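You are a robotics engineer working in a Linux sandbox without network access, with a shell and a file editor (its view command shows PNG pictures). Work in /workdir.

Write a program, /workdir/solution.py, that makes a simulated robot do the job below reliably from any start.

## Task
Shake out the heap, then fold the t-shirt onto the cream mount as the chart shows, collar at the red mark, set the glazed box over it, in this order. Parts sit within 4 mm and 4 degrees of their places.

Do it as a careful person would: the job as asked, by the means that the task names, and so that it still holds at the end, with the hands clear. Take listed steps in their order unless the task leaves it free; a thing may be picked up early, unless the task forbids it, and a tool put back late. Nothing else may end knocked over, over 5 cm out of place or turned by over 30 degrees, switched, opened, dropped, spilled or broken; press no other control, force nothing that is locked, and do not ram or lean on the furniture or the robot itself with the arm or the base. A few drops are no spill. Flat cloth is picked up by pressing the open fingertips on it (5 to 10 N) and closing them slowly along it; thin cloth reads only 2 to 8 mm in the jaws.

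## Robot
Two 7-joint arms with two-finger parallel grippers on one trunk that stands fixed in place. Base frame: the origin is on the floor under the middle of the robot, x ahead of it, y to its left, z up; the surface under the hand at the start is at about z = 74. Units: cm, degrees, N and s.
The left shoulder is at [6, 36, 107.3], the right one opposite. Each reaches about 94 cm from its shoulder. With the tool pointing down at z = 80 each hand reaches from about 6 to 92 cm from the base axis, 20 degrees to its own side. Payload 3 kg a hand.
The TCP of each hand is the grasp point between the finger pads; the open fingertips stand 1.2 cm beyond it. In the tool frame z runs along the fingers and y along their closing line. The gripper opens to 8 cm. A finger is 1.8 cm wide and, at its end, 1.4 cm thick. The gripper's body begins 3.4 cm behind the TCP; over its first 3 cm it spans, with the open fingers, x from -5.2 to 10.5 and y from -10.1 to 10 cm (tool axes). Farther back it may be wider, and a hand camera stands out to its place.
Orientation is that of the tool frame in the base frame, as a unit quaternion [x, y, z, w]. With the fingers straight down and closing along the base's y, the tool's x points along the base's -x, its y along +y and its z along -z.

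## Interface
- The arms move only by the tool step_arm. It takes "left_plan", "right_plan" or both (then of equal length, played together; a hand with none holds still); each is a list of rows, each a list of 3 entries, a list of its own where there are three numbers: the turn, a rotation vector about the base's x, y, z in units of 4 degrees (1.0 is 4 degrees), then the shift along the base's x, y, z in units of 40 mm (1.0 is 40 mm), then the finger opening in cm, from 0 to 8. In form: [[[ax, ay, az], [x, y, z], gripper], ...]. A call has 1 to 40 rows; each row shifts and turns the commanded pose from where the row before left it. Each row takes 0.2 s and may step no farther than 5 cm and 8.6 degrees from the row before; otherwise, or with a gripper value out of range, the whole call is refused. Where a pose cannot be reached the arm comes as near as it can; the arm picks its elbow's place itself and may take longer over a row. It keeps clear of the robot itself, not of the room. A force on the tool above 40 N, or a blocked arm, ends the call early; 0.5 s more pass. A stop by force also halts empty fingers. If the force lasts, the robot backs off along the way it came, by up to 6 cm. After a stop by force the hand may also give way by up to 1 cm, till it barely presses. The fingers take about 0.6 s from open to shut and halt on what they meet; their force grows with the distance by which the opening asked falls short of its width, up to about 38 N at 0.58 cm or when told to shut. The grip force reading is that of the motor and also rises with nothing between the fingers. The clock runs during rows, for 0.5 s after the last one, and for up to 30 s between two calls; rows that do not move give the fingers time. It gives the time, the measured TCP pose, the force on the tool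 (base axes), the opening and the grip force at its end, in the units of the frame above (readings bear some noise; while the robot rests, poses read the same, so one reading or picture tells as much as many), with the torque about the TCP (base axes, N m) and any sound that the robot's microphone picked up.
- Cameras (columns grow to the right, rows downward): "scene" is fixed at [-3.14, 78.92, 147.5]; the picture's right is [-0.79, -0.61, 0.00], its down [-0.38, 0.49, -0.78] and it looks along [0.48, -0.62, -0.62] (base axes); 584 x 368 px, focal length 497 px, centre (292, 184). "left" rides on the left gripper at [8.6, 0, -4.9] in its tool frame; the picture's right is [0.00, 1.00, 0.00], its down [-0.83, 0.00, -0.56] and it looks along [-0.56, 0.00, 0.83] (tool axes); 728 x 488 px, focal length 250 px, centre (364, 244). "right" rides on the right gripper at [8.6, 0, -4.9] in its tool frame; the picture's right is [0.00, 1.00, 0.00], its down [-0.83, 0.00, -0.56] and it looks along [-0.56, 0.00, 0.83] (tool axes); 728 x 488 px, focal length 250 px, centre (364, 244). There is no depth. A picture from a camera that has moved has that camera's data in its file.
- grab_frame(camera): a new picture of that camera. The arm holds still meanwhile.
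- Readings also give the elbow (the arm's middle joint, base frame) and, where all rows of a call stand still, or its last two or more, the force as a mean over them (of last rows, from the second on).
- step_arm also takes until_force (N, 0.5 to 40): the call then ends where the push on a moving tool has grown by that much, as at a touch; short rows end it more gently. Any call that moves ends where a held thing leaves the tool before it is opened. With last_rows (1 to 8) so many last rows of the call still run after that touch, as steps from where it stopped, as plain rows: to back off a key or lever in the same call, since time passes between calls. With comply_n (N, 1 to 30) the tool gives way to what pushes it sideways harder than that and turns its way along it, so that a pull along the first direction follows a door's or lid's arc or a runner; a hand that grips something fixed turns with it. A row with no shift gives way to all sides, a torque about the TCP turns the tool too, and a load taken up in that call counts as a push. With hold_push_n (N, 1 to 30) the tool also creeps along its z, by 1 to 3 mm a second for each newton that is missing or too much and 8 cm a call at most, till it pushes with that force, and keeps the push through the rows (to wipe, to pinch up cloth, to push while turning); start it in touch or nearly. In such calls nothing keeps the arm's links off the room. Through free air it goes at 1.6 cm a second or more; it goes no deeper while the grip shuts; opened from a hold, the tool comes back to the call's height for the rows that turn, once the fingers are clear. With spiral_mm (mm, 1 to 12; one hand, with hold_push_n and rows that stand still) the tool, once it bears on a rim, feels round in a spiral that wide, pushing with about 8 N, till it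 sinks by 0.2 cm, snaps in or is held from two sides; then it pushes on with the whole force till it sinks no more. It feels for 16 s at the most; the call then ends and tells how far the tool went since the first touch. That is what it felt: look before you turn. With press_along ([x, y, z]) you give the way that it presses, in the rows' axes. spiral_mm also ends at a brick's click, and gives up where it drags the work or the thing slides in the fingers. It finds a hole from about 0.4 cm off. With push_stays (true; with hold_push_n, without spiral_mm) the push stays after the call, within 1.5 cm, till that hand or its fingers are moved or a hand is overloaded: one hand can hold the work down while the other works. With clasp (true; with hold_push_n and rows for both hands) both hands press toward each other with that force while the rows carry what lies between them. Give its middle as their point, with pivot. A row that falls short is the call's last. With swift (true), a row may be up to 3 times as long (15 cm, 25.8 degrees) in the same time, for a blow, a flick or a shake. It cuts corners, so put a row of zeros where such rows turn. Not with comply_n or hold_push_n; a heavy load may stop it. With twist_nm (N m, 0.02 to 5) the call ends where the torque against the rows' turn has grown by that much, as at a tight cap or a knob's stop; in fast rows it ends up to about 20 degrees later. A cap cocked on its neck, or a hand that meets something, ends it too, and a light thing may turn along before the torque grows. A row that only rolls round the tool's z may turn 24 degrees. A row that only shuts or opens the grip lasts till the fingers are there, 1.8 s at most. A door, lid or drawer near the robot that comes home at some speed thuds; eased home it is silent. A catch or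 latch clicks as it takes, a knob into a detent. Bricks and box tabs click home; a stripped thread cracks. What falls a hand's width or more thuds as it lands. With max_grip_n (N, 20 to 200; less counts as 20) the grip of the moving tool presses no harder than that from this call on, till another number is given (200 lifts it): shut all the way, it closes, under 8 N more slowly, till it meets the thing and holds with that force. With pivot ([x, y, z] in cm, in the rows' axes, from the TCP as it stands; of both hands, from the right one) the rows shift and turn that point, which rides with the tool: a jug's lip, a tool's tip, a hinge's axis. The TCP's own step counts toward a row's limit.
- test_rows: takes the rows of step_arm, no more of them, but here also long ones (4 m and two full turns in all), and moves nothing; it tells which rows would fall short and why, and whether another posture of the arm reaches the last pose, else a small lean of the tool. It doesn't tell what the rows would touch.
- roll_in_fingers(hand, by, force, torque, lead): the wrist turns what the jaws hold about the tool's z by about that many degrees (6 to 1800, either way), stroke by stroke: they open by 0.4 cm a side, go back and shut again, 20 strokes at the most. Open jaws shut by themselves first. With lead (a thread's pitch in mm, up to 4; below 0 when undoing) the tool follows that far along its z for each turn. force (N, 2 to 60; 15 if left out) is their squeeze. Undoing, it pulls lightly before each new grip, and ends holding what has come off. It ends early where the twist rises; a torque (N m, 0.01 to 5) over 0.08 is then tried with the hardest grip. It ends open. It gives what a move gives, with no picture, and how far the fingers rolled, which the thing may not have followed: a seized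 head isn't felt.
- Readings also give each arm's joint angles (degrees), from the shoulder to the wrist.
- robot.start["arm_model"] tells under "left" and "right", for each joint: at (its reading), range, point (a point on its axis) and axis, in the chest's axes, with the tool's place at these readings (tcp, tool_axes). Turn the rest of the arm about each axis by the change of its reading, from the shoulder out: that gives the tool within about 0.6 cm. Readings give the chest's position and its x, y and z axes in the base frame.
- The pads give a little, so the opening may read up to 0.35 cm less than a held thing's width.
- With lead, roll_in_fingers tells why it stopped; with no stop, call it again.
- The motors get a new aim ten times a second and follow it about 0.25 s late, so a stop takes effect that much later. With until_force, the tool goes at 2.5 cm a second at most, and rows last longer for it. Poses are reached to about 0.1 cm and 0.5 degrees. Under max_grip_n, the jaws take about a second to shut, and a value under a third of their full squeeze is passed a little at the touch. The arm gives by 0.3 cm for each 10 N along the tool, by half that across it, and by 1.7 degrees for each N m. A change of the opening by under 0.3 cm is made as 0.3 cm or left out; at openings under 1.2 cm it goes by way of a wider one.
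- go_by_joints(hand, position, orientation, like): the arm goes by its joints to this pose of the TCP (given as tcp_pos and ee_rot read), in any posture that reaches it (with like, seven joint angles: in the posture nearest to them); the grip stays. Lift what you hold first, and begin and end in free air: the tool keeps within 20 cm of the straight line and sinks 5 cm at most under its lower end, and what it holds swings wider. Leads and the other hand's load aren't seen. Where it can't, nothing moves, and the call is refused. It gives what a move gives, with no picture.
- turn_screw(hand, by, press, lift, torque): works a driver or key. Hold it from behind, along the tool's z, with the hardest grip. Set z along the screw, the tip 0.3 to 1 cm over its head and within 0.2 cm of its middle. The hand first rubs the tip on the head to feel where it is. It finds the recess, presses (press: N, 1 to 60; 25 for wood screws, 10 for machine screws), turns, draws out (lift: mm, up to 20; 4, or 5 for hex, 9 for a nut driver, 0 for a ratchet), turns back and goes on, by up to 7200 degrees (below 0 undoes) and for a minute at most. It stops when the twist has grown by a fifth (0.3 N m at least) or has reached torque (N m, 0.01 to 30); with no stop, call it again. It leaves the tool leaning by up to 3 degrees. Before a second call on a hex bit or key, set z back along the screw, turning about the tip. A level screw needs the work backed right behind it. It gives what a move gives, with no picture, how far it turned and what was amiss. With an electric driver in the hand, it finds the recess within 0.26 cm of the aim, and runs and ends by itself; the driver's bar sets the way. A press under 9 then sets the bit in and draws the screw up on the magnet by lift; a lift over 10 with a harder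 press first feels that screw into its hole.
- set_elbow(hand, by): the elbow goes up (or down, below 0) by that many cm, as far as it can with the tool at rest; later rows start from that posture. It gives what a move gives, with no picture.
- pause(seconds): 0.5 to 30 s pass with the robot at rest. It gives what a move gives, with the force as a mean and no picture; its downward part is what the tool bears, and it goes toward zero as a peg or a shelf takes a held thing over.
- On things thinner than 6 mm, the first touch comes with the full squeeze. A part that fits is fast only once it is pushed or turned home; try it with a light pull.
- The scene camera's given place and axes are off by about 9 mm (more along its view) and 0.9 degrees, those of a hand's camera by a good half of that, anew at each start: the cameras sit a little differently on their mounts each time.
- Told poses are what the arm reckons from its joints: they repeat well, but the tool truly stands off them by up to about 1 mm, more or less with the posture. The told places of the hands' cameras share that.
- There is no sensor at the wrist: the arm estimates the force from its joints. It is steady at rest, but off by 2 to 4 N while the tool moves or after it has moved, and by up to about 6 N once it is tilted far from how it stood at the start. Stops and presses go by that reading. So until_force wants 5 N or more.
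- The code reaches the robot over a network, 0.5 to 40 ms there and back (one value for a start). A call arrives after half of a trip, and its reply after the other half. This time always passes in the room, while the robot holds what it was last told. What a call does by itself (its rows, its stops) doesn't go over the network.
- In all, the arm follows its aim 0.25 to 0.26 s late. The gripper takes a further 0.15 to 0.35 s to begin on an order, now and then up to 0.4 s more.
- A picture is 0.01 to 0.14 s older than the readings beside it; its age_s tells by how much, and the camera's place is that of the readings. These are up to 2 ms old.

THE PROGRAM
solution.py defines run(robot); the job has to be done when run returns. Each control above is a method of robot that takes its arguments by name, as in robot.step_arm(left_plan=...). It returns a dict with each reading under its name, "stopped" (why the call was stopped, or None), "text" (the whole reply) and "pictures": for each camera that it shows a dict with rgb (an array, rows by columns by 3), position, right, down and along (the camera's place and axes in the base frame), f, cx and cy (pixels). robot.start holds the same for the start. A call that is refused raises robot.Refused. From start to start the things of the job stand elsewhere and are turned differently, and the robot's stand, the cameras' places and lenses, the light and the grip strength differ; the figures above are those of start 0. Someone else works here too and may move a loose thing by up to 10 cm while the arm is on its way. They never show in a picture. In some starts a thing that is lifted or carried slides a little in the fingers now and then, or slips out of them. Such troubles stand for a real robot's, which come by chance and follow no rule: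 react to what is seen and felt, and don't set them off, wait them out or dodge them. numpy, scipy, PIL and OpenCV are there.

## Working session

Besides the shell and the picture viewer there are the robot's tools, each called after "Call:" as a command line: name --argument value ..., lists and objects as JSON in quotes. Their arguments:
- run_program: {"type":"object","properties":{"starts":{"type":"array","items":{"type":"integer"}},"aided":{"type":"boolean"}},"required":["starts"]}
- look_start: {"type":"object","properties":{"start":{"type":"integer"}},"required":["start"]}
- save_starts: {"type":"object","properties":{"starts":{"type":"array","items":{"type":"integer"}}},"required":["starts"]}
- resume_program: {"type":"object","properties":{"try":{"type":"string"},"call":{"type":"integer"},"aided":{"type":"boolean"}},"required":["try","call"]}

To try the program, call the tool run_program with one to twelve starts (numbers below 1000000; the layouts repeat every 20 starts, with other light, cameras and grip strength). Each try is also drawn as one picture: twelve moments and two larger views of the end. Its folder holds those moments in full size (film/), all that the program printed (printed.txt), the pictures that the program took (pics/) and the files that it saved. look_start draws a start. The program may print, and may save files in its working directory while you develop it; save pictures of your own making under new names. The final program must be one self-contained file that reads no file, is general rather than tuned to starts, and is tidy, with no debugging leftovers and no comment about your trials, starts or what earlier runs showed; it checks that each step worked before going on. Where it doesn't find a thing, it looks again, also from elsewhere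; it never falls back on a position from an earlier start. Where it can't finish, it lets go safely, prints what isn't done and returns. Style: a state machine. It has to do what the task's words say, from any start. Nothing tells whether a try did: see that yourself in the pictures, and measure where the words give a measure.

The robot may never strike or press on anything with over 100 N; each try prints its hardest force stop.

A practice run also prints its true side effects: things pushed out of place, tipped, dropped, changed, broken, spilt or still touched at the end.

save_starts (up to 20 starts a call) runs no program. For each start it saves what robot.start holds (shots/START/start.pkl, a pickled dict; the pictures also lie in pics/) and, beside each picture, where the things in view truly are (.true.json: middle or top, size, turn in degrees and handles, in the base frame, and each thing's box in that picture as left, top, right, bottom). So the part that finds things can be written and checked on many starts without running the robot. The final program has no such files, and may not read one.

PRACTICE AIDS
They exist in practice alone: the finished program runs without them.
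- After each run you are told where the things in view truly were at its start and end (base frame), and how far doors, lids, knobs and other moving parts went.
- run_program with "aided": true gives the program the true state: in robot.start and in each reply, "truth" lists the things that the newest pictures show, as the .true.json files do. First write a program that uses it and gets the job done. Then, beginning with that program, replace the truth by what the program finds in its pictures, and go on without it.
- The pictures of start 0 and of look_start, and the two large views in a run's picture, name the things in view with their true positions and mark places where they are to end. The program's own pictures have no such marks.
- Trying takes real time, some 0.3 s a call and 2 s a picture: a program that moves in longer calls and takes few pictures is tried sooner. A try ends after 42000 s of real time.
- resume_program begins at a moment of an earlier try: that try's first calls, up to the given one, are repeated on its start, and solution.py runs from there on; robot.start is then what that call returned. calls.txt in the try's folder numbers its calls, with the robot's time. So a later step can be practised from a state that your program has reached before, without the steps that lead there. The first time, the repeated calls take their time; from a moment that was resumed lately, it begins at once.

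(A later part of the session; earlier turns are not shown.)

View /workdir/start0/pics/000_scene.png

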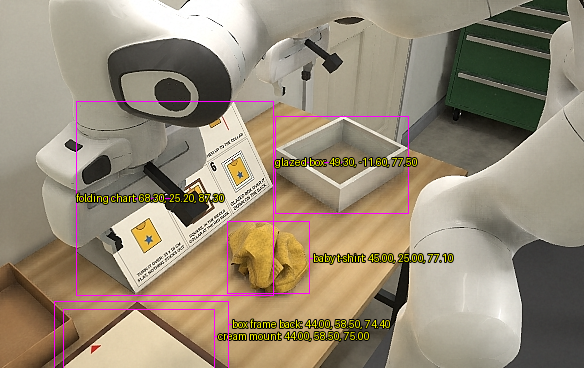

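```bash
cd /workdir; ls; wc -l src/*.py; cat src/a_base.py src/b_see.py
```

```text
dev
pics
runs
shots
solution.py
src
src_v15
src_v18
src_v20
src_v22
src_v24
start0
   93 src/a_base.py
  208 src/b_see.py
  151 src/c_cloth.py
  168 src/d_move.py
  112 src/e_job.py
  421 src/f_shirt.py
  132 src/g_box.py
   69 src/h_run.py
 1354 total
"""Shake out a t-shirt, fold it onto the mount of a box frame and set the glazed box over it.

Units are cm, degrees, N and s, in the base frame. The shirt is spread face down on the table, with
its collar toward the robot. Its sides are folded in, and its upper half is turned over onto the
lower one, which leaves it face up as the chart shows. Then it is drawn onto the mount.
"""
import math
from collections import Counter
from contextlib import suppress
from dataclasses import dataclass, replace
from itertools import permutations, product

import cv2
import numpy as np
from scipy.ndimage import binary_dilation, binary_fill_holes, distance_transform_edt, gaussian_filter, map_coordinates
from scipy.optimize import least_squares
from scipy.spatial.transform import Rotation as Rot
from scipy.stats import theilslopes

HANDS = ("left", "right")
SIDE = {"left": 1, "right": -1}
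OTHER = {"left": "right", "right": "left"}
SHOULDER = {hand: np.array([6.0, 36.0 * side, 107.3]) for hand, side in SIDE.items()}
UP = np.array([0.0, 0.0, 1.0])

TABLE = 74.0
BACK_TOP = TABLE + 0.9
MOUNT_TOP = TABLE + 1.5
MOUNT_SIZE = (22.0, 19.0)
BOX_SIZE = (24.8, 21.8)
BOX_HEIGHT = 7.0
BOX_WALL = 1.2


class Trouble(Exception):
    """A step did not work."""


# ---------------------------------------------------------------- geometry

def about(axis, angle):
    return Rot.from_rotvec(np.asarray(axis, float) / np.linalg.norm(axis) * angle, degrees=True)


def tool(yaw=0.0, pitch=0.0, roll=0.0):
    """Fingers down, camera toward the robot. Pitch swings the tips to -x, roll to +y; then yaw."""
    return Rot.from_euler("ZXY", [yaw, roll, pitch], degrees=True) * Rot.from_quat([0, 1, 0, 0])


def heading(angle):
    return np.array([math.cos(math.radians(angle)), math.sin(math.radians(angle))])


def angle_of(v):
    return math.degrees(math.atan2(v[1], v[0]))


def wrap(angle, period=360.0, near=0.0):
    return (angle - near + period / 2) % period - period / 2 + near


def norm(v):
    return np.linalg.norm(v, axis=-1)


def at(xy, z):
    xy = np.asarray(xy, float)[..., :2]
    return np.concatenate([xy, np.full(xy.shape[:-1] + (1,), z)], axis=-1)


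@dataclass
class Rect:
    """A level rectangle whose first side runs along yaw."""
    centre: np.ndarray
    yaw: float
    size: tuple
    z: float

    @property
    def axes(self):
        return np.array([heading(self.yaw), heading(self.yaw + 90)])

    def world(self, local):
        return self.centre + np.asarray(local, float) @ self.axes

    def local(self, points):
        return (np.asarray(points, float)[..., :2] - self.centre) @ self.axes.T

    def border(self, count):
        """Points along the four sides and their outward normals, in the rectangle's own axes."""
        half, along = np.array(self.size) / 2, np.linspace(-0.88, 0.88, count)[:, None]
        normals = np.array([[1.0, 0], [0, 1], [-1, 0], [0, -1]])
        return np.vstack([(n + along * n[::-1]) * half for n in normals]), np.repeat(normals, count, axis=0)


# ---------------------------------------------------------------- pictures

WOOD_TINT = np.array([1.25, 1.05, 0.76])


class View:
    """A hand camera's picture. Fix is the camera's offset and turn from where it is told to be; gains undo its colour cast."""

    def __init__(self, picture, fix, gains=1.0):
        self.picture = picture
        self.rgb = (cv2.GaussianBlur(picture["rgb"].astype(np.float32), (0, 0), 0.8) + 4.0) * np.float32(gains)
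        self.f, self.middle = picture["f"], np.array([picture["cx"], picture["cy"]]) - 0.5
        self.correct(fix)

    def correct(self, fix):
        told = np.array([self.picture[k] for k in ("right", "down", "along")]).T
        self.position = self.picture["position"] + told @ fix[:3]
        self.axes = told @ Rot.from_rotvec(fix[3:], degrees=True).as_matrix()

    def project(self, points):
        local = (points - self.position) @ self.axes
        return self.f * local[..., :2] / np.maximum(local[..., 2:], 1e-3) + self.middle

    def ground(self, pixels, z):
        rays = at((pixels - self.middle) / self.f, 1.0) @ self.axes.T
        return (self.position + rays * ((z - self.position[2]) / rays[..., 2])[..., None])[..., :2]

    def sample(self, points):
        """Colours seen at a 2-d array of points, and whether each is in the picture."""
        pixels = self.project(points).astype(np.float32)
        inside = ((pixels > 1) & (pixels < np.array(self.rgb.shape[1::-1]) - 2)).all(axis=-1)
        return cv2.remap(self.rgb, pixels, None, cv2.INTER_LINEAR, borderMode=cv2.BORDER_REPLICATE), inside


class Grid:
    """A map of the table seen from above: rows run along x, columns along y."""

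    def __init__(self, cell):
        self.cell, self.origin = cell, np.array([5.0, -45.0])
        self.points = self.world(np.moveaxis(np.indices((int(95 / cell), int(155 / cell))), 0, -1))

    def world(self, cells):
        return self.origin + self.cell * np.asarray(cells, float)

    def outline(self, mask):
        contour = max(cv2.findContours(mask.astype(np.uint8), cv2.RETR_EXTERNAL, cv2.CHAIN_APPROX_NONE)[0], key=len)
        return self.world(contour[:, 0, ::-1])


COARSE, FINE = Grid(0.5), Grid(0.2)


def search_rect(view, size, z, bands):
    """The level rectangle that best matches bands of (from, to, weight), measured outward from its edge."""
    colours, inside = view.sample(at(COARSE.points, z))
    blue = np.log(colours[..., 2])
    blue = np.where(inside, blue, np.median(blue[inside])).astype(np.float32)
    reach = int((norm(np.array(size)) / 2 + 4) / COARSE.cell)
    offsets = (np.moveaxis(np.indices((2 * reach + 1,) * 2), 0, -1) - reach) * COARSE.cell
    best_score, best = -np.inf, None
    for yaw in range(-90, 90, 4):
        rect = Rect(np.zeros(2), yaw, size, z)
        outward = np.abs(rect.local(offsets)) - np.array(size) / 2
        halves = []
        for axis in (0, 1):
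            masks = [(outward[..., axis] >= a) & (outward[..., axis] < b) & (outward[..., 1 - axis] < 0) for a, b, _ in bands]
            kernel = sum(weight * mask / mask.sum() for mask, (_, _, weight) in zip(masks, bands))
            halves.append(cv2.filter2D(blue, -1, kernel.astype(np.float32)))
        score = np.minimum(*halves) + 0.3 * np.maximum(*halves)
        cell = np.unravel_index(score.argmax(), score.shape)
        if score[cell] > best_score:
            best_score, best = score[cell], replace(rect, centre=COARSE.world(cell))
    return best


def edge_points(view, rect, reach, count=24):
    """Where bright turns dark across the rectangle's border: pixels, with the outward normal of their side."""
    spots, normals = rect.border(count)
    steps = np.arange(-reach - 0.25, reach + 0.25, 0.03)
    colours, inside = view.sample(at(rect.world(spots[:, None] + steps[:, None] * normals[:, None]), rect.z))
    blue = colours[..., 2]
    fall = blue[:, :-12] - blue[:, 12:]
    peak, rows = fall.argmax(axis=1), np.arange(len(spots))
    near = np.abs(np.arange(fall.shape[1]) - peak[:, None]) < 12
    weights = np.maximum(fall - 0.6 * fall[rows, peak][:, None], 1e-6) * near
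    offsets = (weights * steps[6:-6]).sum(axis=1) / weights.sum(axis=1)
    good = inside.all(axis=1) & (fall[rows, peak] > 0.1 * blue[rows, peak])
    return view.project(at(rect.world(spots + offsets[:, None] * normals), rect.z))[good], normals[good]


def edge_errors(view, rect, pixels, normals):
    local = rect.local(view.ground(pixels, rect.z))
    return (local * normals).sum(axis=1) - np.abs(normals) @ np.array(rect.size) / 2


def fit_rect(view, rect, sides=3):
    """The rectangle moved onto its edges in the picture; None where fewer of its sides show."""
    for reach in (1.2, 0.6, 0.4):
        pixels, normals = edge_points(view, rect, reach)
        if len(pixels) < 14:
            return None

        def errors(p):
            return np.append(edge_errors(view, replace(rect, centre=p[:2], yaw=p[2]), pixels, normals) - p[3], p[3])

        fit = least_squares(errors, [*rect.centre, rect.yaw, 0.0], loss="cauchy", f_scale=0.12)
        rect = replace(rect, centre=fit.x[:2], yaw=fit.x[2])
    close = normals[np.abs(fit.fun[:-1]) < 0.2]
    shown = np.array([(close @ n > 0.5).sum() >= 8 for n in ([1, 0], [0, 1], [-1, 0], [0, -1])])
    return rect if shown.sum() >= sides and shown[::2].any() and shown[1::2].any() and abs(fit.x[3]) < 0.7 else None


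def find_mount(view):
    return fit_rect(view, search_rect(view, MOUNT_SIZE, MOUNT_TOP, [(-2, 0, 0.5), (0, 1.5, -1), (2.2, 3.5, 0.5)]))


def find_box(view, foot=TABLE):
    return fit_rect(view, search_rect(view, BOX_SIZE, foot + BOX_HEIGHT, [(-2.6, -1.6, -0.5), (-1.2, 0, 1), (0.4, 1.5, -0.5)]))


def fit_camera(views, rect, finder, along):
    """The camera's fix, and the rectangle, that make several views of it agree; None if they don't.

    The search begins with the camera shifted along its view by the given distance.
    """
    p = np.array([0, 0, along, 0, 0, 0, *rect.centre, rect.yaw, 0.0])
    for view in views:
        view.correct(p[:6])

    def errors(p, scale):
        fitted, parts = replace(rect, centre=p[6:8], yaw=p[8]), []
        for view in views:
            view.correct(p[:6])
        for view, edge in edges:
            parts.append(edge_errors(view, fitted, *edge) - p[9] * (view.position[2] - rect.z) / 30)
        parts = np.concatenate(parts)
        return np.concatenate([np.sign(parts) * scale * np.sqrt(np.log1p((parts / scale) ** 2)), 0.1 * p[:6], p[9:]])

    for scales in ((1.0, 0.2), (0.2, 0.05)):
        found = [(view, fit_rect(view, rect, sides=4) or finder(view)) for view in views]
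        edges = [(view, edge_points(view, replace(r, yaw=wrap(r.yaw, 180, rect.yaw)), 0.4)) for view, r in found if r]
        if len(edges) < 3:
            return None
        for scale in scales:
            p = least_squares(errors, p, args=(scale,)).x
        misfit, rect = np.median(np.abs(errors(p, 1.0))), replace(rect, centre=p[6:8], yaw=p[8])
    return (p[:6], rect) if misfit < 0.06 and np.abs(p[:6]).max() < 3.2 else None


def rim_heights(views, box):
    """The heights of the rim's four corners, from views taken from different places."""
    edges = [edge_points(view, box, 0.9) for view in views]

    def errors(p):
        rect, parts = replace(box, centre=p[:2], yaw=p[2]), []
        for view, (pixels, normals) in zip(views, edges):
            z = p[3] + rect.local(view.ground(pixels, p[3])) @ p[4:6]
            parts.append(edge_errors(view, replace(rect, z=z), pixels, normals) - p[6])
        return np.concatenate(parts)

    p = least_squares(errors, [*box.centre, box.yaw, box.z, 0, 0, 0], loss="cauchy", f_scale=0.08).x
    corners = np.array([[1, 1], [1, -1], [-1, 1], [-1, -1]]) * np.array(box.size) / 2
    return replace(box, centre=p[:2], yaw=p[2]), p[3] + corners @ p[4:6]


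def colour_gains(views, rect):
    """The gains that give the table round this rectangle the tint of wood."""
    outward = (np.abs(rect.local(COARSE.points)) - np.array(rect.size) / 2).max(axis=-1)
    ring = (outward > 4) & (outward < 9)
    colours = np.vstack([colours[inside & ring] for colours, inside in (view.sample(at(COARSE.points, TABLE)) for view in views)])
    tints = colours / np.cbrt(colours.prod(axis=1, keepdims=True))
    tint = np.median(tints, axis=0)
    for _ in range(5):
        tint = np.median(tints[np.argsort(norm(tints - tint))[:len(tints) // 3]], axis=0)
    return WOOD_TINT / tint


def wood_mask(view):
    """The bare table top on the coarse grid; cloth lying on it counts too."""
    colours, inside = view.sample(at(COARSE.points, TABLE))
    warm = colours[..., 0] / colours[..., 2] > 0.86 * WOOD_TINT[0] / WOOD_TINT[2]
    mask = (inside & warm & (colours[..., 1] > 30)).astype(np.uint8)
    return cv2.morphologyEx(mask, cv2.MORPH_OPEN, np.ones((3, 3), np.uint8)) > 0


def largest(mask):
    count, labels, stats, _ = cv2.connectedComponentsWithStats(mask.astype(np.uint8), connectivity=4)
    return labels == 1 + stats[1:, cv2.CC_STAT_AREA].argmax() if count > 1 else mask


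def table_edges(views):
    """The x of the table's front edge, the y of its right end and the x of its back edge."""
    top = largest(sum(wood_mask(view).astype(int) for view in views) >= 2)
    xs, ys = COARSE.points[:, 0, 0], COARSE.points[0, :, 1]
    front = np.median(xs[top.argmax(axis=0)][top.sum(axis=0) > 20])
    right = np.median(ys[top.argmax(axis=1)][top.sum(axis=1) > 20])
    corner = (ys > right + 2) & (ys < right + 26)
    return front, right, np.percentile(xs[::-1][top[::-1].argmax(axis=0)][corner], 85)


def free_depth(view, front, y_low, y_high):
    """The x at which the first thing stands behind the free strip of table between two y."""
    xs, ys = COARSE.points[:, 0, 0], COARSE.points[0, :, 1]
    taken = ~wood_mask(view)[:, (ys > y_low) & (ys < y_high)]
    taken[xs < front + 28] = False
    return np.percentile(xs[taken.argmax(axis=0)], 20) - COARSE.cell / 2
```

```bash
cd /workdir; cat src/c_cloth.py src/d_move.py src/e_job.py
```

```text
# ---------------------------------------------------------------- the shirt in pictures

SHIRT_HALF_WIDTH = 12.3
SHIRT_LENGTH = 34.1
SHIRT_TOP = ((0, 33.1), (4.2, SHIRT_LENGTH), (SHIRT_HALF_WIDTH, 30.1))  # neck, collar and shoulder: across from the middle, up from the hem
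FOLDED_SIZE = (18.0, 15.0)


def cloth_masks(view, z):
    """The shirt, the star on its front and the bare wood, on the fine grid, and the cells that the picture covers."""
    colours, inside = view.sample(at(FINE.points, z))
    red, green, blue = np.moveaxis(np.log(colours), -1, 0)
    yellow = 2 * green - red - blue
    wood = inside & (red - blue > 0.3) & (yellow < 0.33)
    cloth = inside & (yellow > np.median(yellow[wood]) + 0.22) & (red - blue > 0.7)
    cloth = cv2.morphologyEx(cloth.astype(np.uint8), cv2.MORPH_OPEN, np.ones((3, 3), np.uint8))
    beside = cv2.morphologyEx(cloth, cv2.MORPH_CLOSE, np.ones((31, 31), np.uint8)) > 0
    star = inside & beside & (blue - red > 0.28) & (colours[..., 2] > 45)
    return cv2.morphologyEx(cloth | star, cv2.MORPH_CLOSE, np.ones((3, 3), np.uint8)) > 0, star, wood, inside


class Shape:
    """The shirt as it is seen from above, in front of a given x."""

    def __init__(self, view, z, far):
        cloth, star, _, inside = cloth_masks(view, z)
        self.z, self.mask = z, binary_fill_holes(largest(cloth & (FINE.points[..., 0] < far)))
        self.area, self.star = (self.mask.sum() * FINE.cell ** 2, (star & self.mask).sum() * FINE.cell ** 2)
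        self.whole = self.area > 60 and inside[binary_dilation(self.mask, iterations=3)].all()
        if self.area > 0:
            self.points, self.outline = FINE.points[self.mask], FINE.outline(self.mask)
            self.centre = self.points.mean(axis=0)

    def corner(self, direction, near=None, radius=4.0):
        """The outline's farthest point in a direction, and the way in which the cloth points there."""
        points = self.outline if near is None else self.outline[norm(self.outline - near) < radius]
        if not len(points):
            raise Trouble("a corner of the shirt is not where it was laid")
        reach = points @ heading(direction)
        tip = points[reach.argmax()]
        tip = points[(reach > reach.max() - 0.25) & (norm(points - tip) < 2)].mean(axis=0)
        return tip, angle_of(tip - self.points[norm(self.points - tip) < 5].mean(axis=0))

    def matches(self, view, point):
        """Whether a close view shows the cloth round a point as this shape has it."""
        cloth, _, wood, _ = cloth_masks(view, self.z)
        near = (cloth | wood) & (norm(FINE.points - point) < 5)
        return (cloth != self.mask)[near].sum() <= 0.2 * near.sum()

    def hem(self):
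        """The corners and the outward direction of a near edge that is straight, as long as the hem and has square sides."""
        ring = self.outline
        bends = cv2.approxPolyDP(ring.astype(np.float32), 0.45, True)[:, 0]
        bends = [int(norm(ring - bend).argmin()) for bend in bends]
        best_error, best = 1.0, None
        for first, last in permutations(bends, 2):
            a, b = ring[first], ring[last]
            width = norm(b - a)
            if abs(width - 2 * SHIRT_HALF_WIDTH) > 3.2:
                continue
            frame = Rect((a + b) / 2, angle_of(b - a), (width, 0), TABLE)
            local = frame.local(np.roll(ring, -first, axis=0))
            inward = np.sign(frame.local(self.centre)[1])
            if abs(wrap(frame.yaw + 90 * inward)) > 50:
                continue
            edge, rest = np.split(local * [1, inward], [(last - first) % len(ring)])
            sides = [part[:np.argmax(norm(part - part[0]) > 5.5) + 1] for part in (rest, rest[::-1])]
            slants = [angle_of((side[-1] - side[len(side) // 4]) * [sign, 1]) - 90 for side, sign in zip(sides, (1, -1))]
            error = max(np.abs(edge[:, 1]).max() / 1.6, np.abs(slants).max() / 30, abs(sum(slants)) / 42)
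            error += abs(width - 2 * SHIRT_HALF_WIDTH) / 12
            if error < best_error:
                best_error, best = error, (a, b, frame.yaw - 90 * inward)
        if not best:
            return None
        a, b, outward = best
        diagonals = [outward + wrap(angle_of(p - q) - outward) / 2 for p, q in ((a, b), (b, a))]
        return [self.corner(d, p)[0] for p, d in zip((a, b), diagonals)], outward

    def distance(self, points):
        """How far points lie outside the outline; below zero inside."""
        if not hasattr(self, "field"):
            self.field = FINE.cell * (distance_transform_edt(~self.mask) - distance_transform_edt(self.mask))
        return map_coordinates(self.field, ((points - FINE.origin) / FINE.cell).T, order=1, mode="nearest")

    def extent(self, frame, axis, low, high):
        """The least and the greatest place of the cloth along one of the frame's axes, within a band of the other."""
        local = frame.local(self.points)
        band = local[(local[:, 1 - axis] >= low) & (local[:, 1 - axis] <= high), axis]
        return (band.min(), band.max()) if len(band) else (np.nan, np.nan)


def fit_shirt(shape, folds, front):
    """Fits the outline of a shirt whose collar is toward the robot, without its sleeves; folds are side: distance.

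    Returns its frame (origin at the middle of the hem, first axis toward the collar), by how much
    it falls short in length, and the misfit of the top, of the sides and of the hem.
    """
    halves = {side: folds.get(side, SHIRT_HALF_WIDTH) for side in (1, -1)}
    across = np.arange(1.0 - min(halves[-1], 11), min(halves[1], 11) - 0.9, 0.5)
    top = np.column_stack([np.interp(np.abs(across), *zip(*SHIRT_TOP)), across])
    hem = np.column_stack([np.zeros_like(across), across])
    sides = np.array([(v, side * half) for side, half in halves.items() for v in np.arange(4, 28 if side in folds else 15, 0.5)])
    weights = np.where(np.abs(sides[:, 1]) < SHIRT_HALF_WIDTH, 0.4, 1.0)

    def parts(p):
        frame = Rect(p[:2], p[2], (0, 0), TABLE)
        points = frame.world(top - [p[3], 0])
        points[:, 0] = np.maximum(points[:, 0], front - 1)  # what hangs over the table's edge looks shorter
        on_top = shape.distance(points)
        on_top = np.where(points[:, 0] > front - 1, on_top, np.maximum(on_top, 0))
        return on_top, shape.distance(frame.world(sides)), shape.distance(frame.world(hem))

    def errors(p):
        on_top, on_sides, on_hem = parts(p)
        return np.concatenate([0.6 * on_top, weights * on_sides, 0.6 * on_hem, [0.1 * p[3]]])

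    p = [*(shape.centre + [17, (halves[1] - halves[-1]) * 0.65]), 180.0, 0.0]
    for scale in (2.0, 0.5):
        p = least_squares(errors, p, loss="soft_l1", f_scale=scale, x_scale=[1, 1, 4, 1]).x
    return Rect(p[:2], p[2], (0, 0), TABLE), p[3], [np.percentile(np.abs(part), 85) for part in parts(p)]


def fit_packet(shape, yaw):
    """The rectangle that a folded shirt fills, and whether it is neat: of the chart's size, square and face up."""
    rect = Rect(shape.centre, yaw, (0, 0), shape.z)
    for _ in range(3):
        half = np.ptp(rect.local(shape.points), axis=0) / 2
        along, across = np.linspace(-0.7, 0.6, 14) * half[0], np.linspace(-0.7, 0.7, 14) * half[1]
        sides = np.array([shape.extent(rect, 1, v - 0.3, v + 0.3) for v in along])
        ends = np.array([shape.extent(rect, 0, u - 0.3, u + 0.3) for u in across])
        low = np.array([np.nanmedian(ends[:, 0]), np.nanmedian(sides[:, 0])])
        high = np.array([np.nanpercentile(ends[:, 1], 75), np.nanmedian(sides[:, 1])])
        slope = theilslopes(np.nan_to_num(sides.mean(axis=1)), along)[0]
        rect = Rect(rect.world((low + high) / 2), rect.yaw + math.degrees(slope), tuple(high - low), shape.z)
    sticking_out = (np.abs(rect.local(shape.outline)) - np.array(rect.size) / 2).max()
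    return rect, (np.abs(np.subtract(rect.size, FOLDED_SIZE)).max() < 2.3 and sticking_out < 1.4
                  and shape.area > 0.88 * np.prod(rect.size) and shape.star > 5)


def collar_heights(views, packet):
    """The heights over the table round the collar of a folded shirt: those at which the grain of two views matches best."""
    along, across = np.mgrid[-6.5:0:0.12, -6:6:0.12]
    points = packet.world(np.dstack([along + packet.size[0] / 2, across]))
    heights, scores = np.arange(0, 6, 0.2), []
    for height in heights:
        a, b = (np.log(view.sample(at(points, TABLE + height))[0][..., :2].sum(axis=-1)) for view in views)
        a, b = a - gaussian_filter(a, 3), b - gaussian_filter(b, 3)
        scores.append(gaussian_filter(a * b, 5) / np.sqrt(gaussian_filter(a * a, 5) * gaussian_filter(b * b, 5) + 1e-12))
    return heights[np.argmax(scores, axis=0)][(along > -5) & (along < -1.5) & (np.abs(across) < 5.5)]


# ---------------------------------------------------------------- motion

def pose(xy, z, yaw, pitch=0.0, roll=0.0):
    return np.array([xy[0], xy[1], z, yaw, pitch, roll], float)


def moved(start, x=0.0, y=0.0, z=0.0):
    return start + [x, y, z, 0, 0, 0]


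def camera_over(xy, z, yaw=0.0, pitch=22.0):
    """The pose that puts a hand's camera at this place, with the fingers out of its view of what is below."""
    return pose(xy, z, yaw, pitch) - np.append(tool(yaw, pitch).apply([8.6, 0, -4.9]), [0, 0, 0])


def wrist(hand, where):
    """Where the wrist is, from the shoulder, when the hand has this pose."""
    return where[:3] - tool(*where[3:]).apply([0, 0, 20.7]) - SHOULDER[hand]


def within_reach(hand, wish):
    """The pose, drawn in where the arm would be stretched, or put forward where it would be cramped."""
    out = wrist(hand, wish)
    if norm(out) < 36:
        return moved(wish, x=math.sqrt(36 ** 2 - norm(out[1:]) ** 2) - out[0])
    return moved(wish, *(out[:2] * min(0.0, math.sqrt(76 ** 2 - out[2] ** 2) / norm(out[:2]) - 1)))


def easing_pitch(hand, xy):
    """The pitch that takes the wrist far enough from the shoulder, for a hand that works at this place of the table."""
    out = xy[:2] - SHOULDER[hand][:2]
    return float(np.clip(2.8 * (math.sqrt(max(0.0, 34 ** 2 - out[1] ** 2)) - out[0]), 0, 20))


class Arms:
    """Queues rows for both hands and plays them. A pose is x, y, z, yaw, pitch and roll."""

    def __init__(self, robot):
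        self.robot, self.reading = robot, robot.start
        self.sent_gap = {hand: min(8.0, self.read(hand, "finger_gap")) for hand in HANDS}
        self.forget()

    def read(self, hand, name):
        return self.reading[f"{hand}_{name}"]

    def measured(self, hand):
        yaw, roll, pitch = (Rot.from_quat(self.read(hand, "ee_rot")) * tool().inv()).as_euler("ZXY", degrees=True)
        return np.array([*self.read(hand, "tcp_pos"), wrap(yaw, near=-60 * SIDE[hand]), pitch, roll])

    def elbow_out(self, hand):
        """How far the elbow stands outward of the upright plane through shoulder and wrist."""
        across = heading(angle_of(wrist(hand, self.measured(hand))) + 90 * SIDE[hand])
        return (self.read(hand, "elbow") - SHOULDER[hand])[:2] @ across

    def forget(self):
        """Drops the queued rows and goes on from where the hands are."""
        self.pose, self.gap = {hand: self.measured(hand) for hand in HANDS}, dict(self.sent_gap)
        self.rows, self.used = [(self.pose, self.gap)], set()

    def row(self, poses, gap=None):
        self.pose = {**self.pose, **poses}
        self.gap = {hand: float(gap) if gap is not None and hand in poses else self.gap[hand] for hand in HANDS}
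        self.rows.append((self.pose, self.gap))
        self.used |= set(poses)
        return self

    def line(self, poses, gap=None, step=7.0, turn=16.0):
        starts = self.pose
        changes = {hand: poses[hand] - starts[hand] for hand in poses}
        rows = max(math.ceil(max(norm(c[:3]) / step, norm(c[3:]) / turn, 0.5)) for c in changes.values())
        for share in np.arange(1, rows + 1) / rows:
            self.row({hand: starts[hand] + share * changes[hand] for hand in poses}, gap)
        return self

    def shift(self, hands, gap=None, step=7.0, **by):
        return self.line({hand: moved(self.pose[hand], **by) for hand in hands}, gap, step)

    def still(self, hands, gap=None, rows=1):
        for _ in range(rows):
            self.row({hand: self.pose[hand] for hand in hands}, gap)
        return self

    def plans(self, rows):
        """The steps from each of these rows to the next, in the units of step_arm."""
        def step(old, new):
            turn = (tool(*new[3:]) * tool(*old[3:]).inv()).as_rotvec(degrees=True)
            return (turn / 4).tolist(), ((new[:3] - old[:3]) / 4).tolist()

        return {f"{hand}_plan": [[*step(old[hand], new[hand]), gap[hand]] for (old, _), (new, gap) in zip(rows, rows[1:])]
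                for hand in self.used}

    def reachable(self):
        """Whether the queued rows could be run; they are dropped."""
        picks = np.linspace(0, len(self.rows) - 1, min(len(self.rows), 41)).round().astype(int)
        plans = self.plans([self.rows[pick] for pick in picks])
        self.forget()
        return "fall short" not in self.robot.test_rows(**plans)["text"]

    def play(self, **options):
        """Runs the queued rows; raises Trouble where they are stopped or the hands don't arrive."""
        goals = {hand: self.pose[hand] for hand in self.used}
        self.send(**options)
        if self.missed(goals):
            self.line(goals, step=3.0, turn=6.0).send()
            if self.missed(goals):
                raise Trouble("a hand did not reach its place")

    def play_or_back_out(self, hand):
        """Runs the queued rows of a hand that holds the box; where they fail, takes it back the way it came."""
        way = [poses[hand] for poses, _ in self.rows]
        try:
            self.play()
        except Trouble:
            if self.read(hand, "finger_gap") > BOX_WALL / 2:
                for where in way[int(norm(way - self.pose[hand]).argmin())::-1]:
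                    self.row({hand: where})
                self.send()
            raise

    def missed(self, goals):
        return any(norm((self.pose[h] - goal)[:3]) > 1.2 or norm((self.pose[h] - goal)[3:]) > 5 for h, goal in goals.items())

    def send(self, **options):
        """Runs the queued rows; raises Trouble where they are stopped."""
        self.sent_gap = self.gap
        for plans in [self.plans(self.rows[first:first + 41]) for first in range(0, len(self.rows) - 1, 40)]:
            swift = any(norm(turn) > 2.14 or norm(shift) > 1.24 for plan in plans.values() for turn, shift, _ in plan)
            self.call(self.robot.step_arm, **plans, **options, **({"swift": True} if swift else {}))

    def take_posture(self, hand, like):
        """Brings the arm's joints near to these angles, with the hand where it is or close by."""
        for offset in ((0, 0, 0), (0, 3 * SIDE[hand], 4), (-3, 0, 7)):
            where = moved(self.pose[hand], *offset)
            with suppress(Trouble):
                return self.call(self.robot.go_by_joints, hand=hand, position=where[:3].tolist(),
                                 orientation=tool(*where[3:]).as_quat().tolist(), like=like)

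    def call(self, control, **arguments):
        try:
            self.reading = control(**arguments)
        except self.robot.Refused as refusal:
            raise Trouble(str(refusal)) from refusal
        finally:
            self.forget()
        if self.reading["stopped"]:
            raise Trouble(self.reading["stopped"])


@dataclass
class Bite:
    """A pinch of cloth: one finger presses on the spot, and the other starts outward of it."""
    spot: np.ndarray
    outward: float
    yaw: float  # of the two ways round for the hand, the one nearer to this is taken
    lean: float = 0.0
    opening: float = 4.0
    layers: int = 2
    tilt: float = 1.4
    floor: float = TABLE

    def pose(self, lift=0.0):
        """The open hand just above the cloth, tilted so that the outer finger reaches the lowest layer."""
        yaw = wrap(self.outward - 90, 180, self.yaw)
        roll = -self.tilt * (heading(self.outward) @ heading(yaw + 90))
        xy = self.spot + self.opening / 2 * heading(self.outward)
        return pose(xy, self.floor + 1.7 + 0.15 * self.layers + lift, yaw, self.lean, roll)


# ---------------------------------------------------------------- the job

ELBOW_UP = [-7, -12, 0, 125, 0, 67, -7]  # joint angles, alike for both arms
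ELBOW_OUT = [-50, 35, 72, 136, -50, 44, 59]
CARRY_PITCH = 10.0  # leaning the hand keeps the elbow from folding to its limit
GRIPPER_BODY = [(x, y, -3.4) for x, half in ((-5.2, 10), (3.5, 10), (10.5, 5)) for y in np.linspace(-half, half, 21)]
SHUT_DRAG = 1.65  # shutting fingers draw the whole shirt along by this much
NEAREST_X = 20.3  # two hands side by side, with their cameras outward, stay clear of the trunk up to here
LENGTHWISE = 0  # the shirt was laid by its hem, with its collar toward the robot
CROSSWISE = 180  # it was laid by two tips, with its lowest corner toward the robot
MOST_PINCHES = 45
MOST_FAILURES = 10  # of one state in a row
MOST_VISITS = {"park_box": 12, "set_box": 5, "reset_box": 3}


def grip_height(pitch):
    """How far above the rim the TCP stays, so that the inner finger clears the glass."""
    return 0.15 + 0.8 * math.sin(math.radians(pitch))


class Job:
    """Each state is a method that does one step, checks it and returns the next state."""

    def __init__(self, robot):
        self.robot, self.arms = robot, Arms(robot)
        self.fix, self.gains = {hand: np.zeros(6) for hand in HANDS}, {hand: 1.0 for hand in HANDS}
        self.tail = None  # the direction in which the shirt's lowest corner came to lie
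        self.middle = 0.0  # the y of the work place
        self.pinches = self.spreads = self.hem_tries = self.nudges = self.strokes = 0
        self.failed = Counter()  # by state, since it last worked

    # ---- looking

    def view(self, hand):
        return View(self.robot.grab_frame(camera=hand)["pictures"][hand], self.fix[hand], self.gains[hand])

    def travel(self, poses, gap=None):
        """Queues a way to these poses that stays above what stands on the table."""
        arms, safe = self.arms, TABLE + 13
        low = [hand for hand in poses if arms.pose[hand][2] < safe - 1]
        if low:
            arms.line({hand: within_reach(hand, moved(arms.pose[hand], z=safe - arms.pose[hand][2])) for hand in low}, step=4.5)
        arms.line({hand: within_reach(hand, moved(p, z=max(0.0, safe - p[2]))) for hand, p in poses.items()}, gap)
        if any(p[2] < safe for p in poses.values()):
            arms.line(poses, step=4.5)
        return arms

    def untwist(self):
        """Takes an arm that has wound itself up back to its plain posture, high above the table."""
        arms, high = self.arms, {hand: pose((54, 42 * side), TABLE + 37, 0) for hand, side in SIDE.items()}

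        def wound():
            return [hand for hand in HANDS if np.abs(arms.read(hand, "joint angles")[2:5:2]).max() > 45 or arms.elbow_out(hand) < -4]

        if wound():
            self.travel(high).send()
        for hand in wound():
            arms.take_posture(hand, ELBOW_UP)

    def spread_elbows(self):
        """Brings both hands over the work place with the elbows swung outward, so that they can work close together."""
        self.travel(self.pair_at(self.front + 27, TABLE + 14, 32)).play()
        for hand in HANDS:
            if abs(self.arms.elbow_out(hand) - 17) > 3:
                self.arms.take_posture(hand, ELBOW_OUT)

    def look(self, hand, where, gap=8, **others):
        self.travel({hand: within_reach(hand, where), **others}, gap).still([hand]).send()
        return self.view(hand)

    def look_at(self, hand, xy, height, **others):
        """A picture from above a place; one that is far off is seen aslant."""
        ahead = max(0.0, xy[0] - 56)
        return self.look(hand, camera_over((xy[0] - ahead, xy[1]), TABLE + height, pitch=22 - ahead / 2), **others)

    def find(self, hand, finder, near, height, name, **others):
        """Looks for a rectangle from above a place, then from round about it; returns it and the view."""
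        for offset in ((0, 0), (4, 12), (4, -12), (-8, 0)):
            view = self.look_at(hand, np.add(near, offset), height, **others)
            rect = finder(view)
            if rect:
                return rect, view
        raise Trouble(f"the {name} is not to be seen")

    def calibrate(self, hand, finder, near, name):
        """Learns how the hand's camera sits from four views of a rectangle; returns that and the views."""
        rect, first = self.find(hand, finder, near, 44, name)
        aside = 2.0 * (self.failed["survey"] % 4)
        views = [first] + [self.look(hand, camera_over(rect.centre + offset - aside, rect.z + height + aside, -SIDE[hand] * yaw))
                           for yaw, height, offset in ((170, 31, (2, -6)), (85, 25, (5, 0)), (0, 31, (-3, 7)))]
        found = next(filter(None, (fit_camera(views, rect, finder, along) for along in (0, 1.3, -1.3))), None)
        if not found:
            raise Trouble(f"the {hand} camera's views do not agree")
        self.fix[hand], rect = found
        self.gains[hand] = self.gains[hand] * colour_gains(views, rect)
        return rect, [View(view.picture, self.fix[hand], self.gains[hand]) for view in views]

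    def survey(self):
        starts = {"left": (45, 55), "right": (45, -8)}
        self.travel({hand: camera_over(xy, TABLE + 44) for hand, xy in starts.items()}, gap=8).play()
        mount, _ = self.calibrate("left", find_mount, starts["left"], "mount")
        self.mount = replace(mount, yaw=wrap(mount.yaw, 180))
        self.box, views = self.calibrate("right", find_box, starts["right"], "box")
        self.front, self.right, self.back = table_edges(views)
        if not (self.front < self.mount.centre[0] - 8 and self.back > self.front + 55 and self.right < self.box.centre[1] - 6):
            raise Trouble("the table's edges are not to be seen")
        self.middle = max(self.right + 22.5, 0.0)
        self.bay = np.array([self.front + 30, self.right + 12])
        self.shirt_y = self.mount.centre[1] - 33
        return self.park_box
```

```bash
cd /workdir; cat -n src/f_shirt.py | sed -n 1,230p
```

```text
     1	
     2	    # ---- handling cloth
     3	
     4	    def rest(self, hand):
     5	        return {hand: pose((self.front + 22, self.middle + 44 * SIDE[hand]), TABLE + 30, 0)}
     6	
     7	    def see_shirt(self, height=0.4):
     8	        """The shirt's outline from above where it was left, else from other places along the table."""
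     9	        for y in (self.shirt_y, self.middle + 30, self.middle, self.mount.centre[1]):
    10	            hand = "left" if y > self.middle + 12 else "right"
    11	            view = self.look(hand, camera_over((self.front + 15, y), TABLE + 38), **self.rest(OTHER[hand]))
    12	            shape = Shape(view, TABLE + height, self.far + 2)
    13	            if shape.whole:
    14	                self.shirt_y = y
    15	                return shape
    16	        raise Trouble("the shirt is not to be seen")
    17	
    18	    def overreach(self, *poses):
    19	        """By how much a hand in these poses would reach into the chart or the parked box."""
    20	        x, y, z = np.vstack([where[:3] + tool(*where[3:]).apply(GRIPPER_BODY) for where in poses]).T
    21	        limit = self.far + 0.36 * (z - TABLE)
    22	        at_box = (z < self.box.z + 0.6) & (y < self.box.centre[1] + BOX_SIZE[0] / 2 + 2)
    23	        limit = np.where(at_box, np.minimum(limit, self.box.centre[0] - BOX_SIZE[1] / 2), limit)
    24	        return np.where(y < self.mount.centre[1] - 4, x + 1.0 - limit, -100.0).max()
    25	
    26	    def drawn_in(self, bite):
    27	        """The bite, moved toward the robot where the hand would otherwise reach too far."""
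    28	        return replace(bite, spot=bite.spot - [max(0.0, self.overreach(bite.pose(lift=-0.6))), 0])
    29	
    30	    def approach(self, bites):
    31	        """Queues the way to above the bites; two hands come in from their own sides."""
    32	        arms, hovers = self.arms, {hand: bite.pose(lift=6) for hand, bite in bites.items()}
    33	        opening = max(bite.opening for bite in bites.values())
    34	        if len(bites) == 1:
    35	            (hand, hover), = hovers.items()
    36	            return self.travel({hand: moved(hover, z=6), **self.rest(OTHER[hand])}, opening).line(hovers)
    37	        apart = max(0.0, 13 - (hovers["left"] - hovers["right"])[1] / 2)
    38	        arms.line({hand: within_reach(hand, moved(p, y=apart * SIDE[hand], z=2)) for hand, p in hovers.items()}, opening, 4.9, 8.5)
    39	        return arms.line(hovers, step=4, turn=8)
    40	
    41	    def choose(self, options, then=None):
    42	        """The first set of bites that the hands can reach, together with the move that is to follow."""
    43	        options = [bites for bites in options if self.overreach(*(bite.pose(lift=-0.6) for bite in bites.values())) < 0.1]
    44	        self.untwist()
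    45	        if any(len(bites) == 2 for bites in options):
    46	            self.spread_elbows()
    47	        for bites in options:
    48	            self.approach(bites).line({hand: bite.pose(lift=-0.6) for hand, bite in bites.items()})
    49	            if then:
    50	                then()
    51	            if self.arms.reachable():
    52	                return bites
    53	        raise Trouble("the hands can't get at the cloth")
    54	
    55	    def pinch(self, bites, shape=None):
    56	        """Presses the fingers on the cloth and shuts them slowly; with a shape, first checks that it still lies so."""
    57	        arms, hands = self.arms, list(bites)
    58	        self.pinches += 1
    59	        self.approach(bites)
    60	        if shape:
    61	            arms.still(hands).play()
    62	            if not all(shape.matches(self.view(hand), bite.spot) for hand, bite in bites.items()):
    63	                raise Trouble("the shirt is no longer where it was seen")
    64	        arms.line({hand: bite.pose(lift=1.5) for hand, bite in bites.items()}, step=3.5)
    65	        arms.line({hand: bite.pose() for hand, bite in bites.items()}).play()
    66	        arms.still(hands, rows=3)
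    67	        for gap in np.linspace(arms.gap[hands[0]], 0, 7)[1:]:
    68	            arms.still(hands, gap)
    69	        try:
    70	            arms.still(hands).send(hold_push_n=7)
    71	        except Trouble:  # a stop by force halts the fingers
    72	            arms.shift(hands, z=0.2).still(hands, gap=0).send()
    73	        self.check_hold(hands)
    74	
    75	    def check_hold(self, hands):
    76	        if any(self.arms.read(hand, "finger_gap") < 0.08 for hand in hands):
    77	            raise Trouble("the cloth is not between the fingers")
    78	
    79	    def leave(self, hands, wipe=(), opening=2.6):
    80	        """Queues rows that open the fingers a little, wipe the pinched edge flat, and take the hands up and apart."""
    81	        arms, apart = self.arms, 9 * (len(hands) - 1)
    82	        arms.still(hands, gap=opening).line({hand: moved(arms.pose[hand], *wipe) for hand in hands}, step=1.3).shift(hands, step=1.5, z=3)
    83	        return arms.line({hand: within_reach(hand, moved(arms.pose[hand], y=apart * SIDE[hand], z=8)) for hand in hands}, step=4.9)
    84	
    85	    def let_go(self, hands, wipe=(), opening=2.6):
    86	        self.check_hold(hands)
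    87	        self.leave(hands, wipe, opening).send()
    88	
    89	    def let_go_aside(self):
    90	        """Opens the left hand while its inner finger stays put, so that the folded shirt is not pushed back."""
    91	        start = self.arms.pose["left"]
    92	        for gap in range(1, 7):
    93	            self.arms.row({"left": moved(start, *(gap / 2 * heading(start[3] + 90)), 0.1 * gap)}, gap)
    94	        self.leave(["left"], opening=6).send()
    95	
    96	    def press_slide(self, hand, start, xy, yaw):
    97	        """Presses the open fingertips on folded cloth and slides it: a little too far and back, as its layers give."""
    98	        arms, way = self.arms, (xy - start[:2]) / max(norm(xy - start[:2]), 0.3)
    99	        turn = np.clip(yaw - start[3], -4, 4)
   100	        self.untwist()
   101	        self.travel({hand: moved(start, z=3), **self.rest(OTHER[hand])}, gap=8).line({hand: start}, step=1.2).play()
   102	        arms.still([hand], rows=3)
   103	        for beyond in (1.0, 0.5):
   104	            arms.still([hand]).line({hand: pose(xy + 0.7 * beyond * way, arms.pose[hand][2], yaw + beyond * turn)}, step=0.4, turn=2)
   105	        arms.still([hand], rows=2).send(hold_push_n=8)
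   106	        arms.shift([hand], step=2, z=4).play()
   107	
   108	    def shake(self, hands):
   109	        self.arms.still(hands)
   110	        for way in (5, -10, 10, -5):
   111	            self.arms.row({hand: moved(self.arms.pose[hand], z=way) for hand in hands})
   112	        self.arms.still(hands).play()
   113	        self.check_hold(hands)
   114	
   115	    def loose_bites(self, hand, tip, pointing):
   116	        """Ways to pinch up a tip of the cloth, with what each costs in straying from the best one."""
   117	        spot = tip - 3.2 * heading(pointing)
   118	        spot[0] = max(spot[0], self.front + 2)
   119	        for yaw in (0, 45, 90, 135):
   120	            outward = wrap(90 - yaw * SIDE[hand], 180, pointing)
   121	            bite = self.drawn_in(Bite(spot, outward, -yaw * SIDE[hand], opening=4.5, floor=self.floor_at(spot)))
   122	            yield abs(outward - pointing) + 0.4 * yaw + 20 * norm(bite.spot - spot), bite
   123	
   124	    def pair_at(self, x, z, span, yaw=0.0, lean=0.0):
   125	        """Both hands side by side over the middle of the work place; lean takes the wrists away from the robot."""
   126	        pitch, roll = lean * heading(yaw)
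   127	        return {hand: pose((x, self.middle + side * span / 2), z, -side * yaw, pitch, -side * roll) for hand, side in SIDE.items()}
   128	
   129	    def farthest_pair(self, limit, *rest):
   130	        """The pair of poses at this x, or as far out as the chart and the box allow."""
   131	        return self.pair_at(limit - max(0.0, self.overreach(*self.pair_at(limit, *rest).values())), *rest)
   132	
   133	    def hang_pair(self, x, z, stretch, yaw, lean):
   134	        """Queues the way up to where the cloth hangs between the hands; returns the distance between them."""
   135	        arms = self.arms
   136	        span = norm((arms.pose["left"] - arms.pose["right"])[:2]) + stretch
   137	        arms.shift(HANDS, step=3.5, x=max(0.0, 31 - min(p[0] for p in arms.pose.values())), z=6)
   138	        arms.line(self.pair_at(x, z, span, yaw, lean))
   139	        return span
   140	
   141	    # ---- spreading the shirt
   142	
   143	    def sort_out(self):
   144	        """Looks at the shirt and picks the move that brings it nearer to lying flat and face down."""
   145	        self.shape = shape = self.see_shirt(1.5 if self.tail is None else 0.6)
   146	        self.folds, self.nudges = {}, 0
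   147	        if self.tail is None:
   148	            return self.shake_out
   149	        if self.tail == LENGTHWISE:
   150	            if self.lies_flat(shape):
   151	                return self.turn_over if shape.star > 2 else self.fold_sides
   152	            self.tips = [shape.corner(250), shape.corner(110)]
   153	        else:
   154	            self.hem = self.tail == CROSSWISE and shape.hem()
   155	            if self.hem and self.hem_tries < 2:
   156	                return self.lay_by_hem
   157	            tip = shape.corner(self.tail)
   158	            other = shape.outline[norm(shape.outline - tip[0]).argmax()]
   159	            self.tips = sorted([tip, shape.corner(angle_of(other - tip[0]), other)], key=lambda corner: corner[0][1])
   160	        return self.spread if self.spreads < 3 and norm(self.tips[0][0] - self.tips[1][0]) > 28 else self.shake_out
   161	
   162	    def lies_flat(self, shape):
   163	        self.frame, short, misfit = fit_shirt(shape, {}, self.front)
   164	        sleeves = shape.extent(self.frame, 1, 17, 34)
   165	        return (max(misfit) < 1.5 and abs(short) < 2.5 and abs(self.frame.yaw - 180) < 12
   166	                and min(-sleeves[0], sleeves[1]) > SHIRT_HALF_WIDTH + 1.4)
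   167	
   168	    def shake_out(self):
   169	        """Lifts the shirt by a tip, shakes it and trails it along the table, so that its lowest corner comes out."""
   170	        arms, shape = self.arms, self.shape
   171	        ways = [self.tail] if self.tail else (90, 135, 180, 225, 270)
   172	        tip, pointing = max((shape.corner(way) for way in ways), key=lambda corner: norm(corner[0] - shape.centre))
   173	        hand = "left" if tip[1] > self.middle else "right"
   174	        options = sorted(self.loose_bites(hand, tip, pointing), key=lambda option: option[0])
   175	        self.pinch(self.choose({hand: bite} for _, bite in options))
   176	        side, x = SIDE[hand], self.front + 17
   177	        self.spreads, self.hem_tries, self.tail = 0, 0, 90 * side
   178	        arms.line({hand: moved(arms.pose[hand], x=0.3 * (x - arms.pose[hand][0]), z=12)}, step=4)
   179	        arms.line({hand: pose((x, self.middle + 22 * side), TABLE + 45, -60 * side, 15)})
   180	        self.shake([hand])
   181	        self.shirt_y = self.middle
   182	        arms.shift([hand], z=-4).line({hand: pose((x, self.middle - 18 * side), TABLE + 2.5, -90 * side)}, step=5.5).play()
   183	        self.let_go([hand])
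   184	        return self.sort_out
   185	
   186	    def spread(self):
   187	        """Hangs the shirt from its last lowest corner and the one farthest from that; in the end these are the sleeves."""
   188	        arms, (right, left) = self.arms, self.tips
   189	        options = sorted(product(self.loose_bites("left", *left), self.loose_bites("right", *right)), key=lambda o: o[0][0] + o[1][0])
   190	        self.spreads += 1
   191	
   192	        def hang():
   193	            return self.hang_pair(self.front + 16, TABLE + 37, 1.2, 0, 10)
   194	
   195	        self.pinch(self.choose(({"left": a, "right": b} for (_, a), (_, b) in options), hang))
   196	        self.hem_tries, self.tail, span = 0, CROSSWISE, hang()
   197	        self.shake(HANDS)
   198	        self.shirt_y = self.middle
   199	        arms.line(self.pair_at(self.front + 2, TABLE + 28, span, lean=25)).still(HANDS)
   200	        arms.line(self.farthest_pair(self.front + 28.5, TABLE + 2.5, span, 0, 5), step=4.5).play()
   201	        self.let_go(HANDS)
   202	        return self.sort_out
   203	
   204	    def hem_bites(self, depth):
   205	        corners, outward = self.hem
   206	        corners = sorted(corners, key=lambda tip: -tip[1])
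   207	        for hand, tip, other in zip(HANDS, corners, corners[::-1]):
   208	            along = wrap(angle_of(tip - other), near=outward)
   209	            spot = tip - depth * heading(outward) - 1.5 * heading(along)
   210	            spot[0] = max(spot[0], self.front + 1.3)
   211	            yield hand, Bite(spot, outward, -90 * SIDE[hand], opening=depth + 1.2)
   212	
   213	    def lay_by_hem(self):
   214	        """Hangs the shirt from its hem, shakes it and lays it away from the robot."""
   215	        arms, yaw = self.arms, 90
   216	        self.hem_tries += 1
   217	
   218	        def hang():
   219	            return self.hang_pair(self.front + 13, TABLE + 39, 0.7, yaw, 15)
   220	
   221	        def lay(span):
   222	            end = self.farthest_pair(self.front + 32, TABLE + 2.3, span, yaw, -18)
   223	            start = max(19.5, end["left"][0] - 31)
   224	            arms.line(self.pair_at(start, TABLE + 36, span, yaw, 25), step=4).still(HANDS)
   225	            arms.line(self.pair_at(start + 8, TABLE + 25, span, yaw, 22), step=4)
   226	            return arms.line(end, step=4)
   227	
   228	        self.pinch(self.choose((dict(self.hem_bites(depth)) for depth in (2.5, 4)), lambda: lay(hang())))
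   229	        self.spreads, self.tail, span = 0, LENGTHWISE, hang()
   230	        self.shake(HANDS)
```

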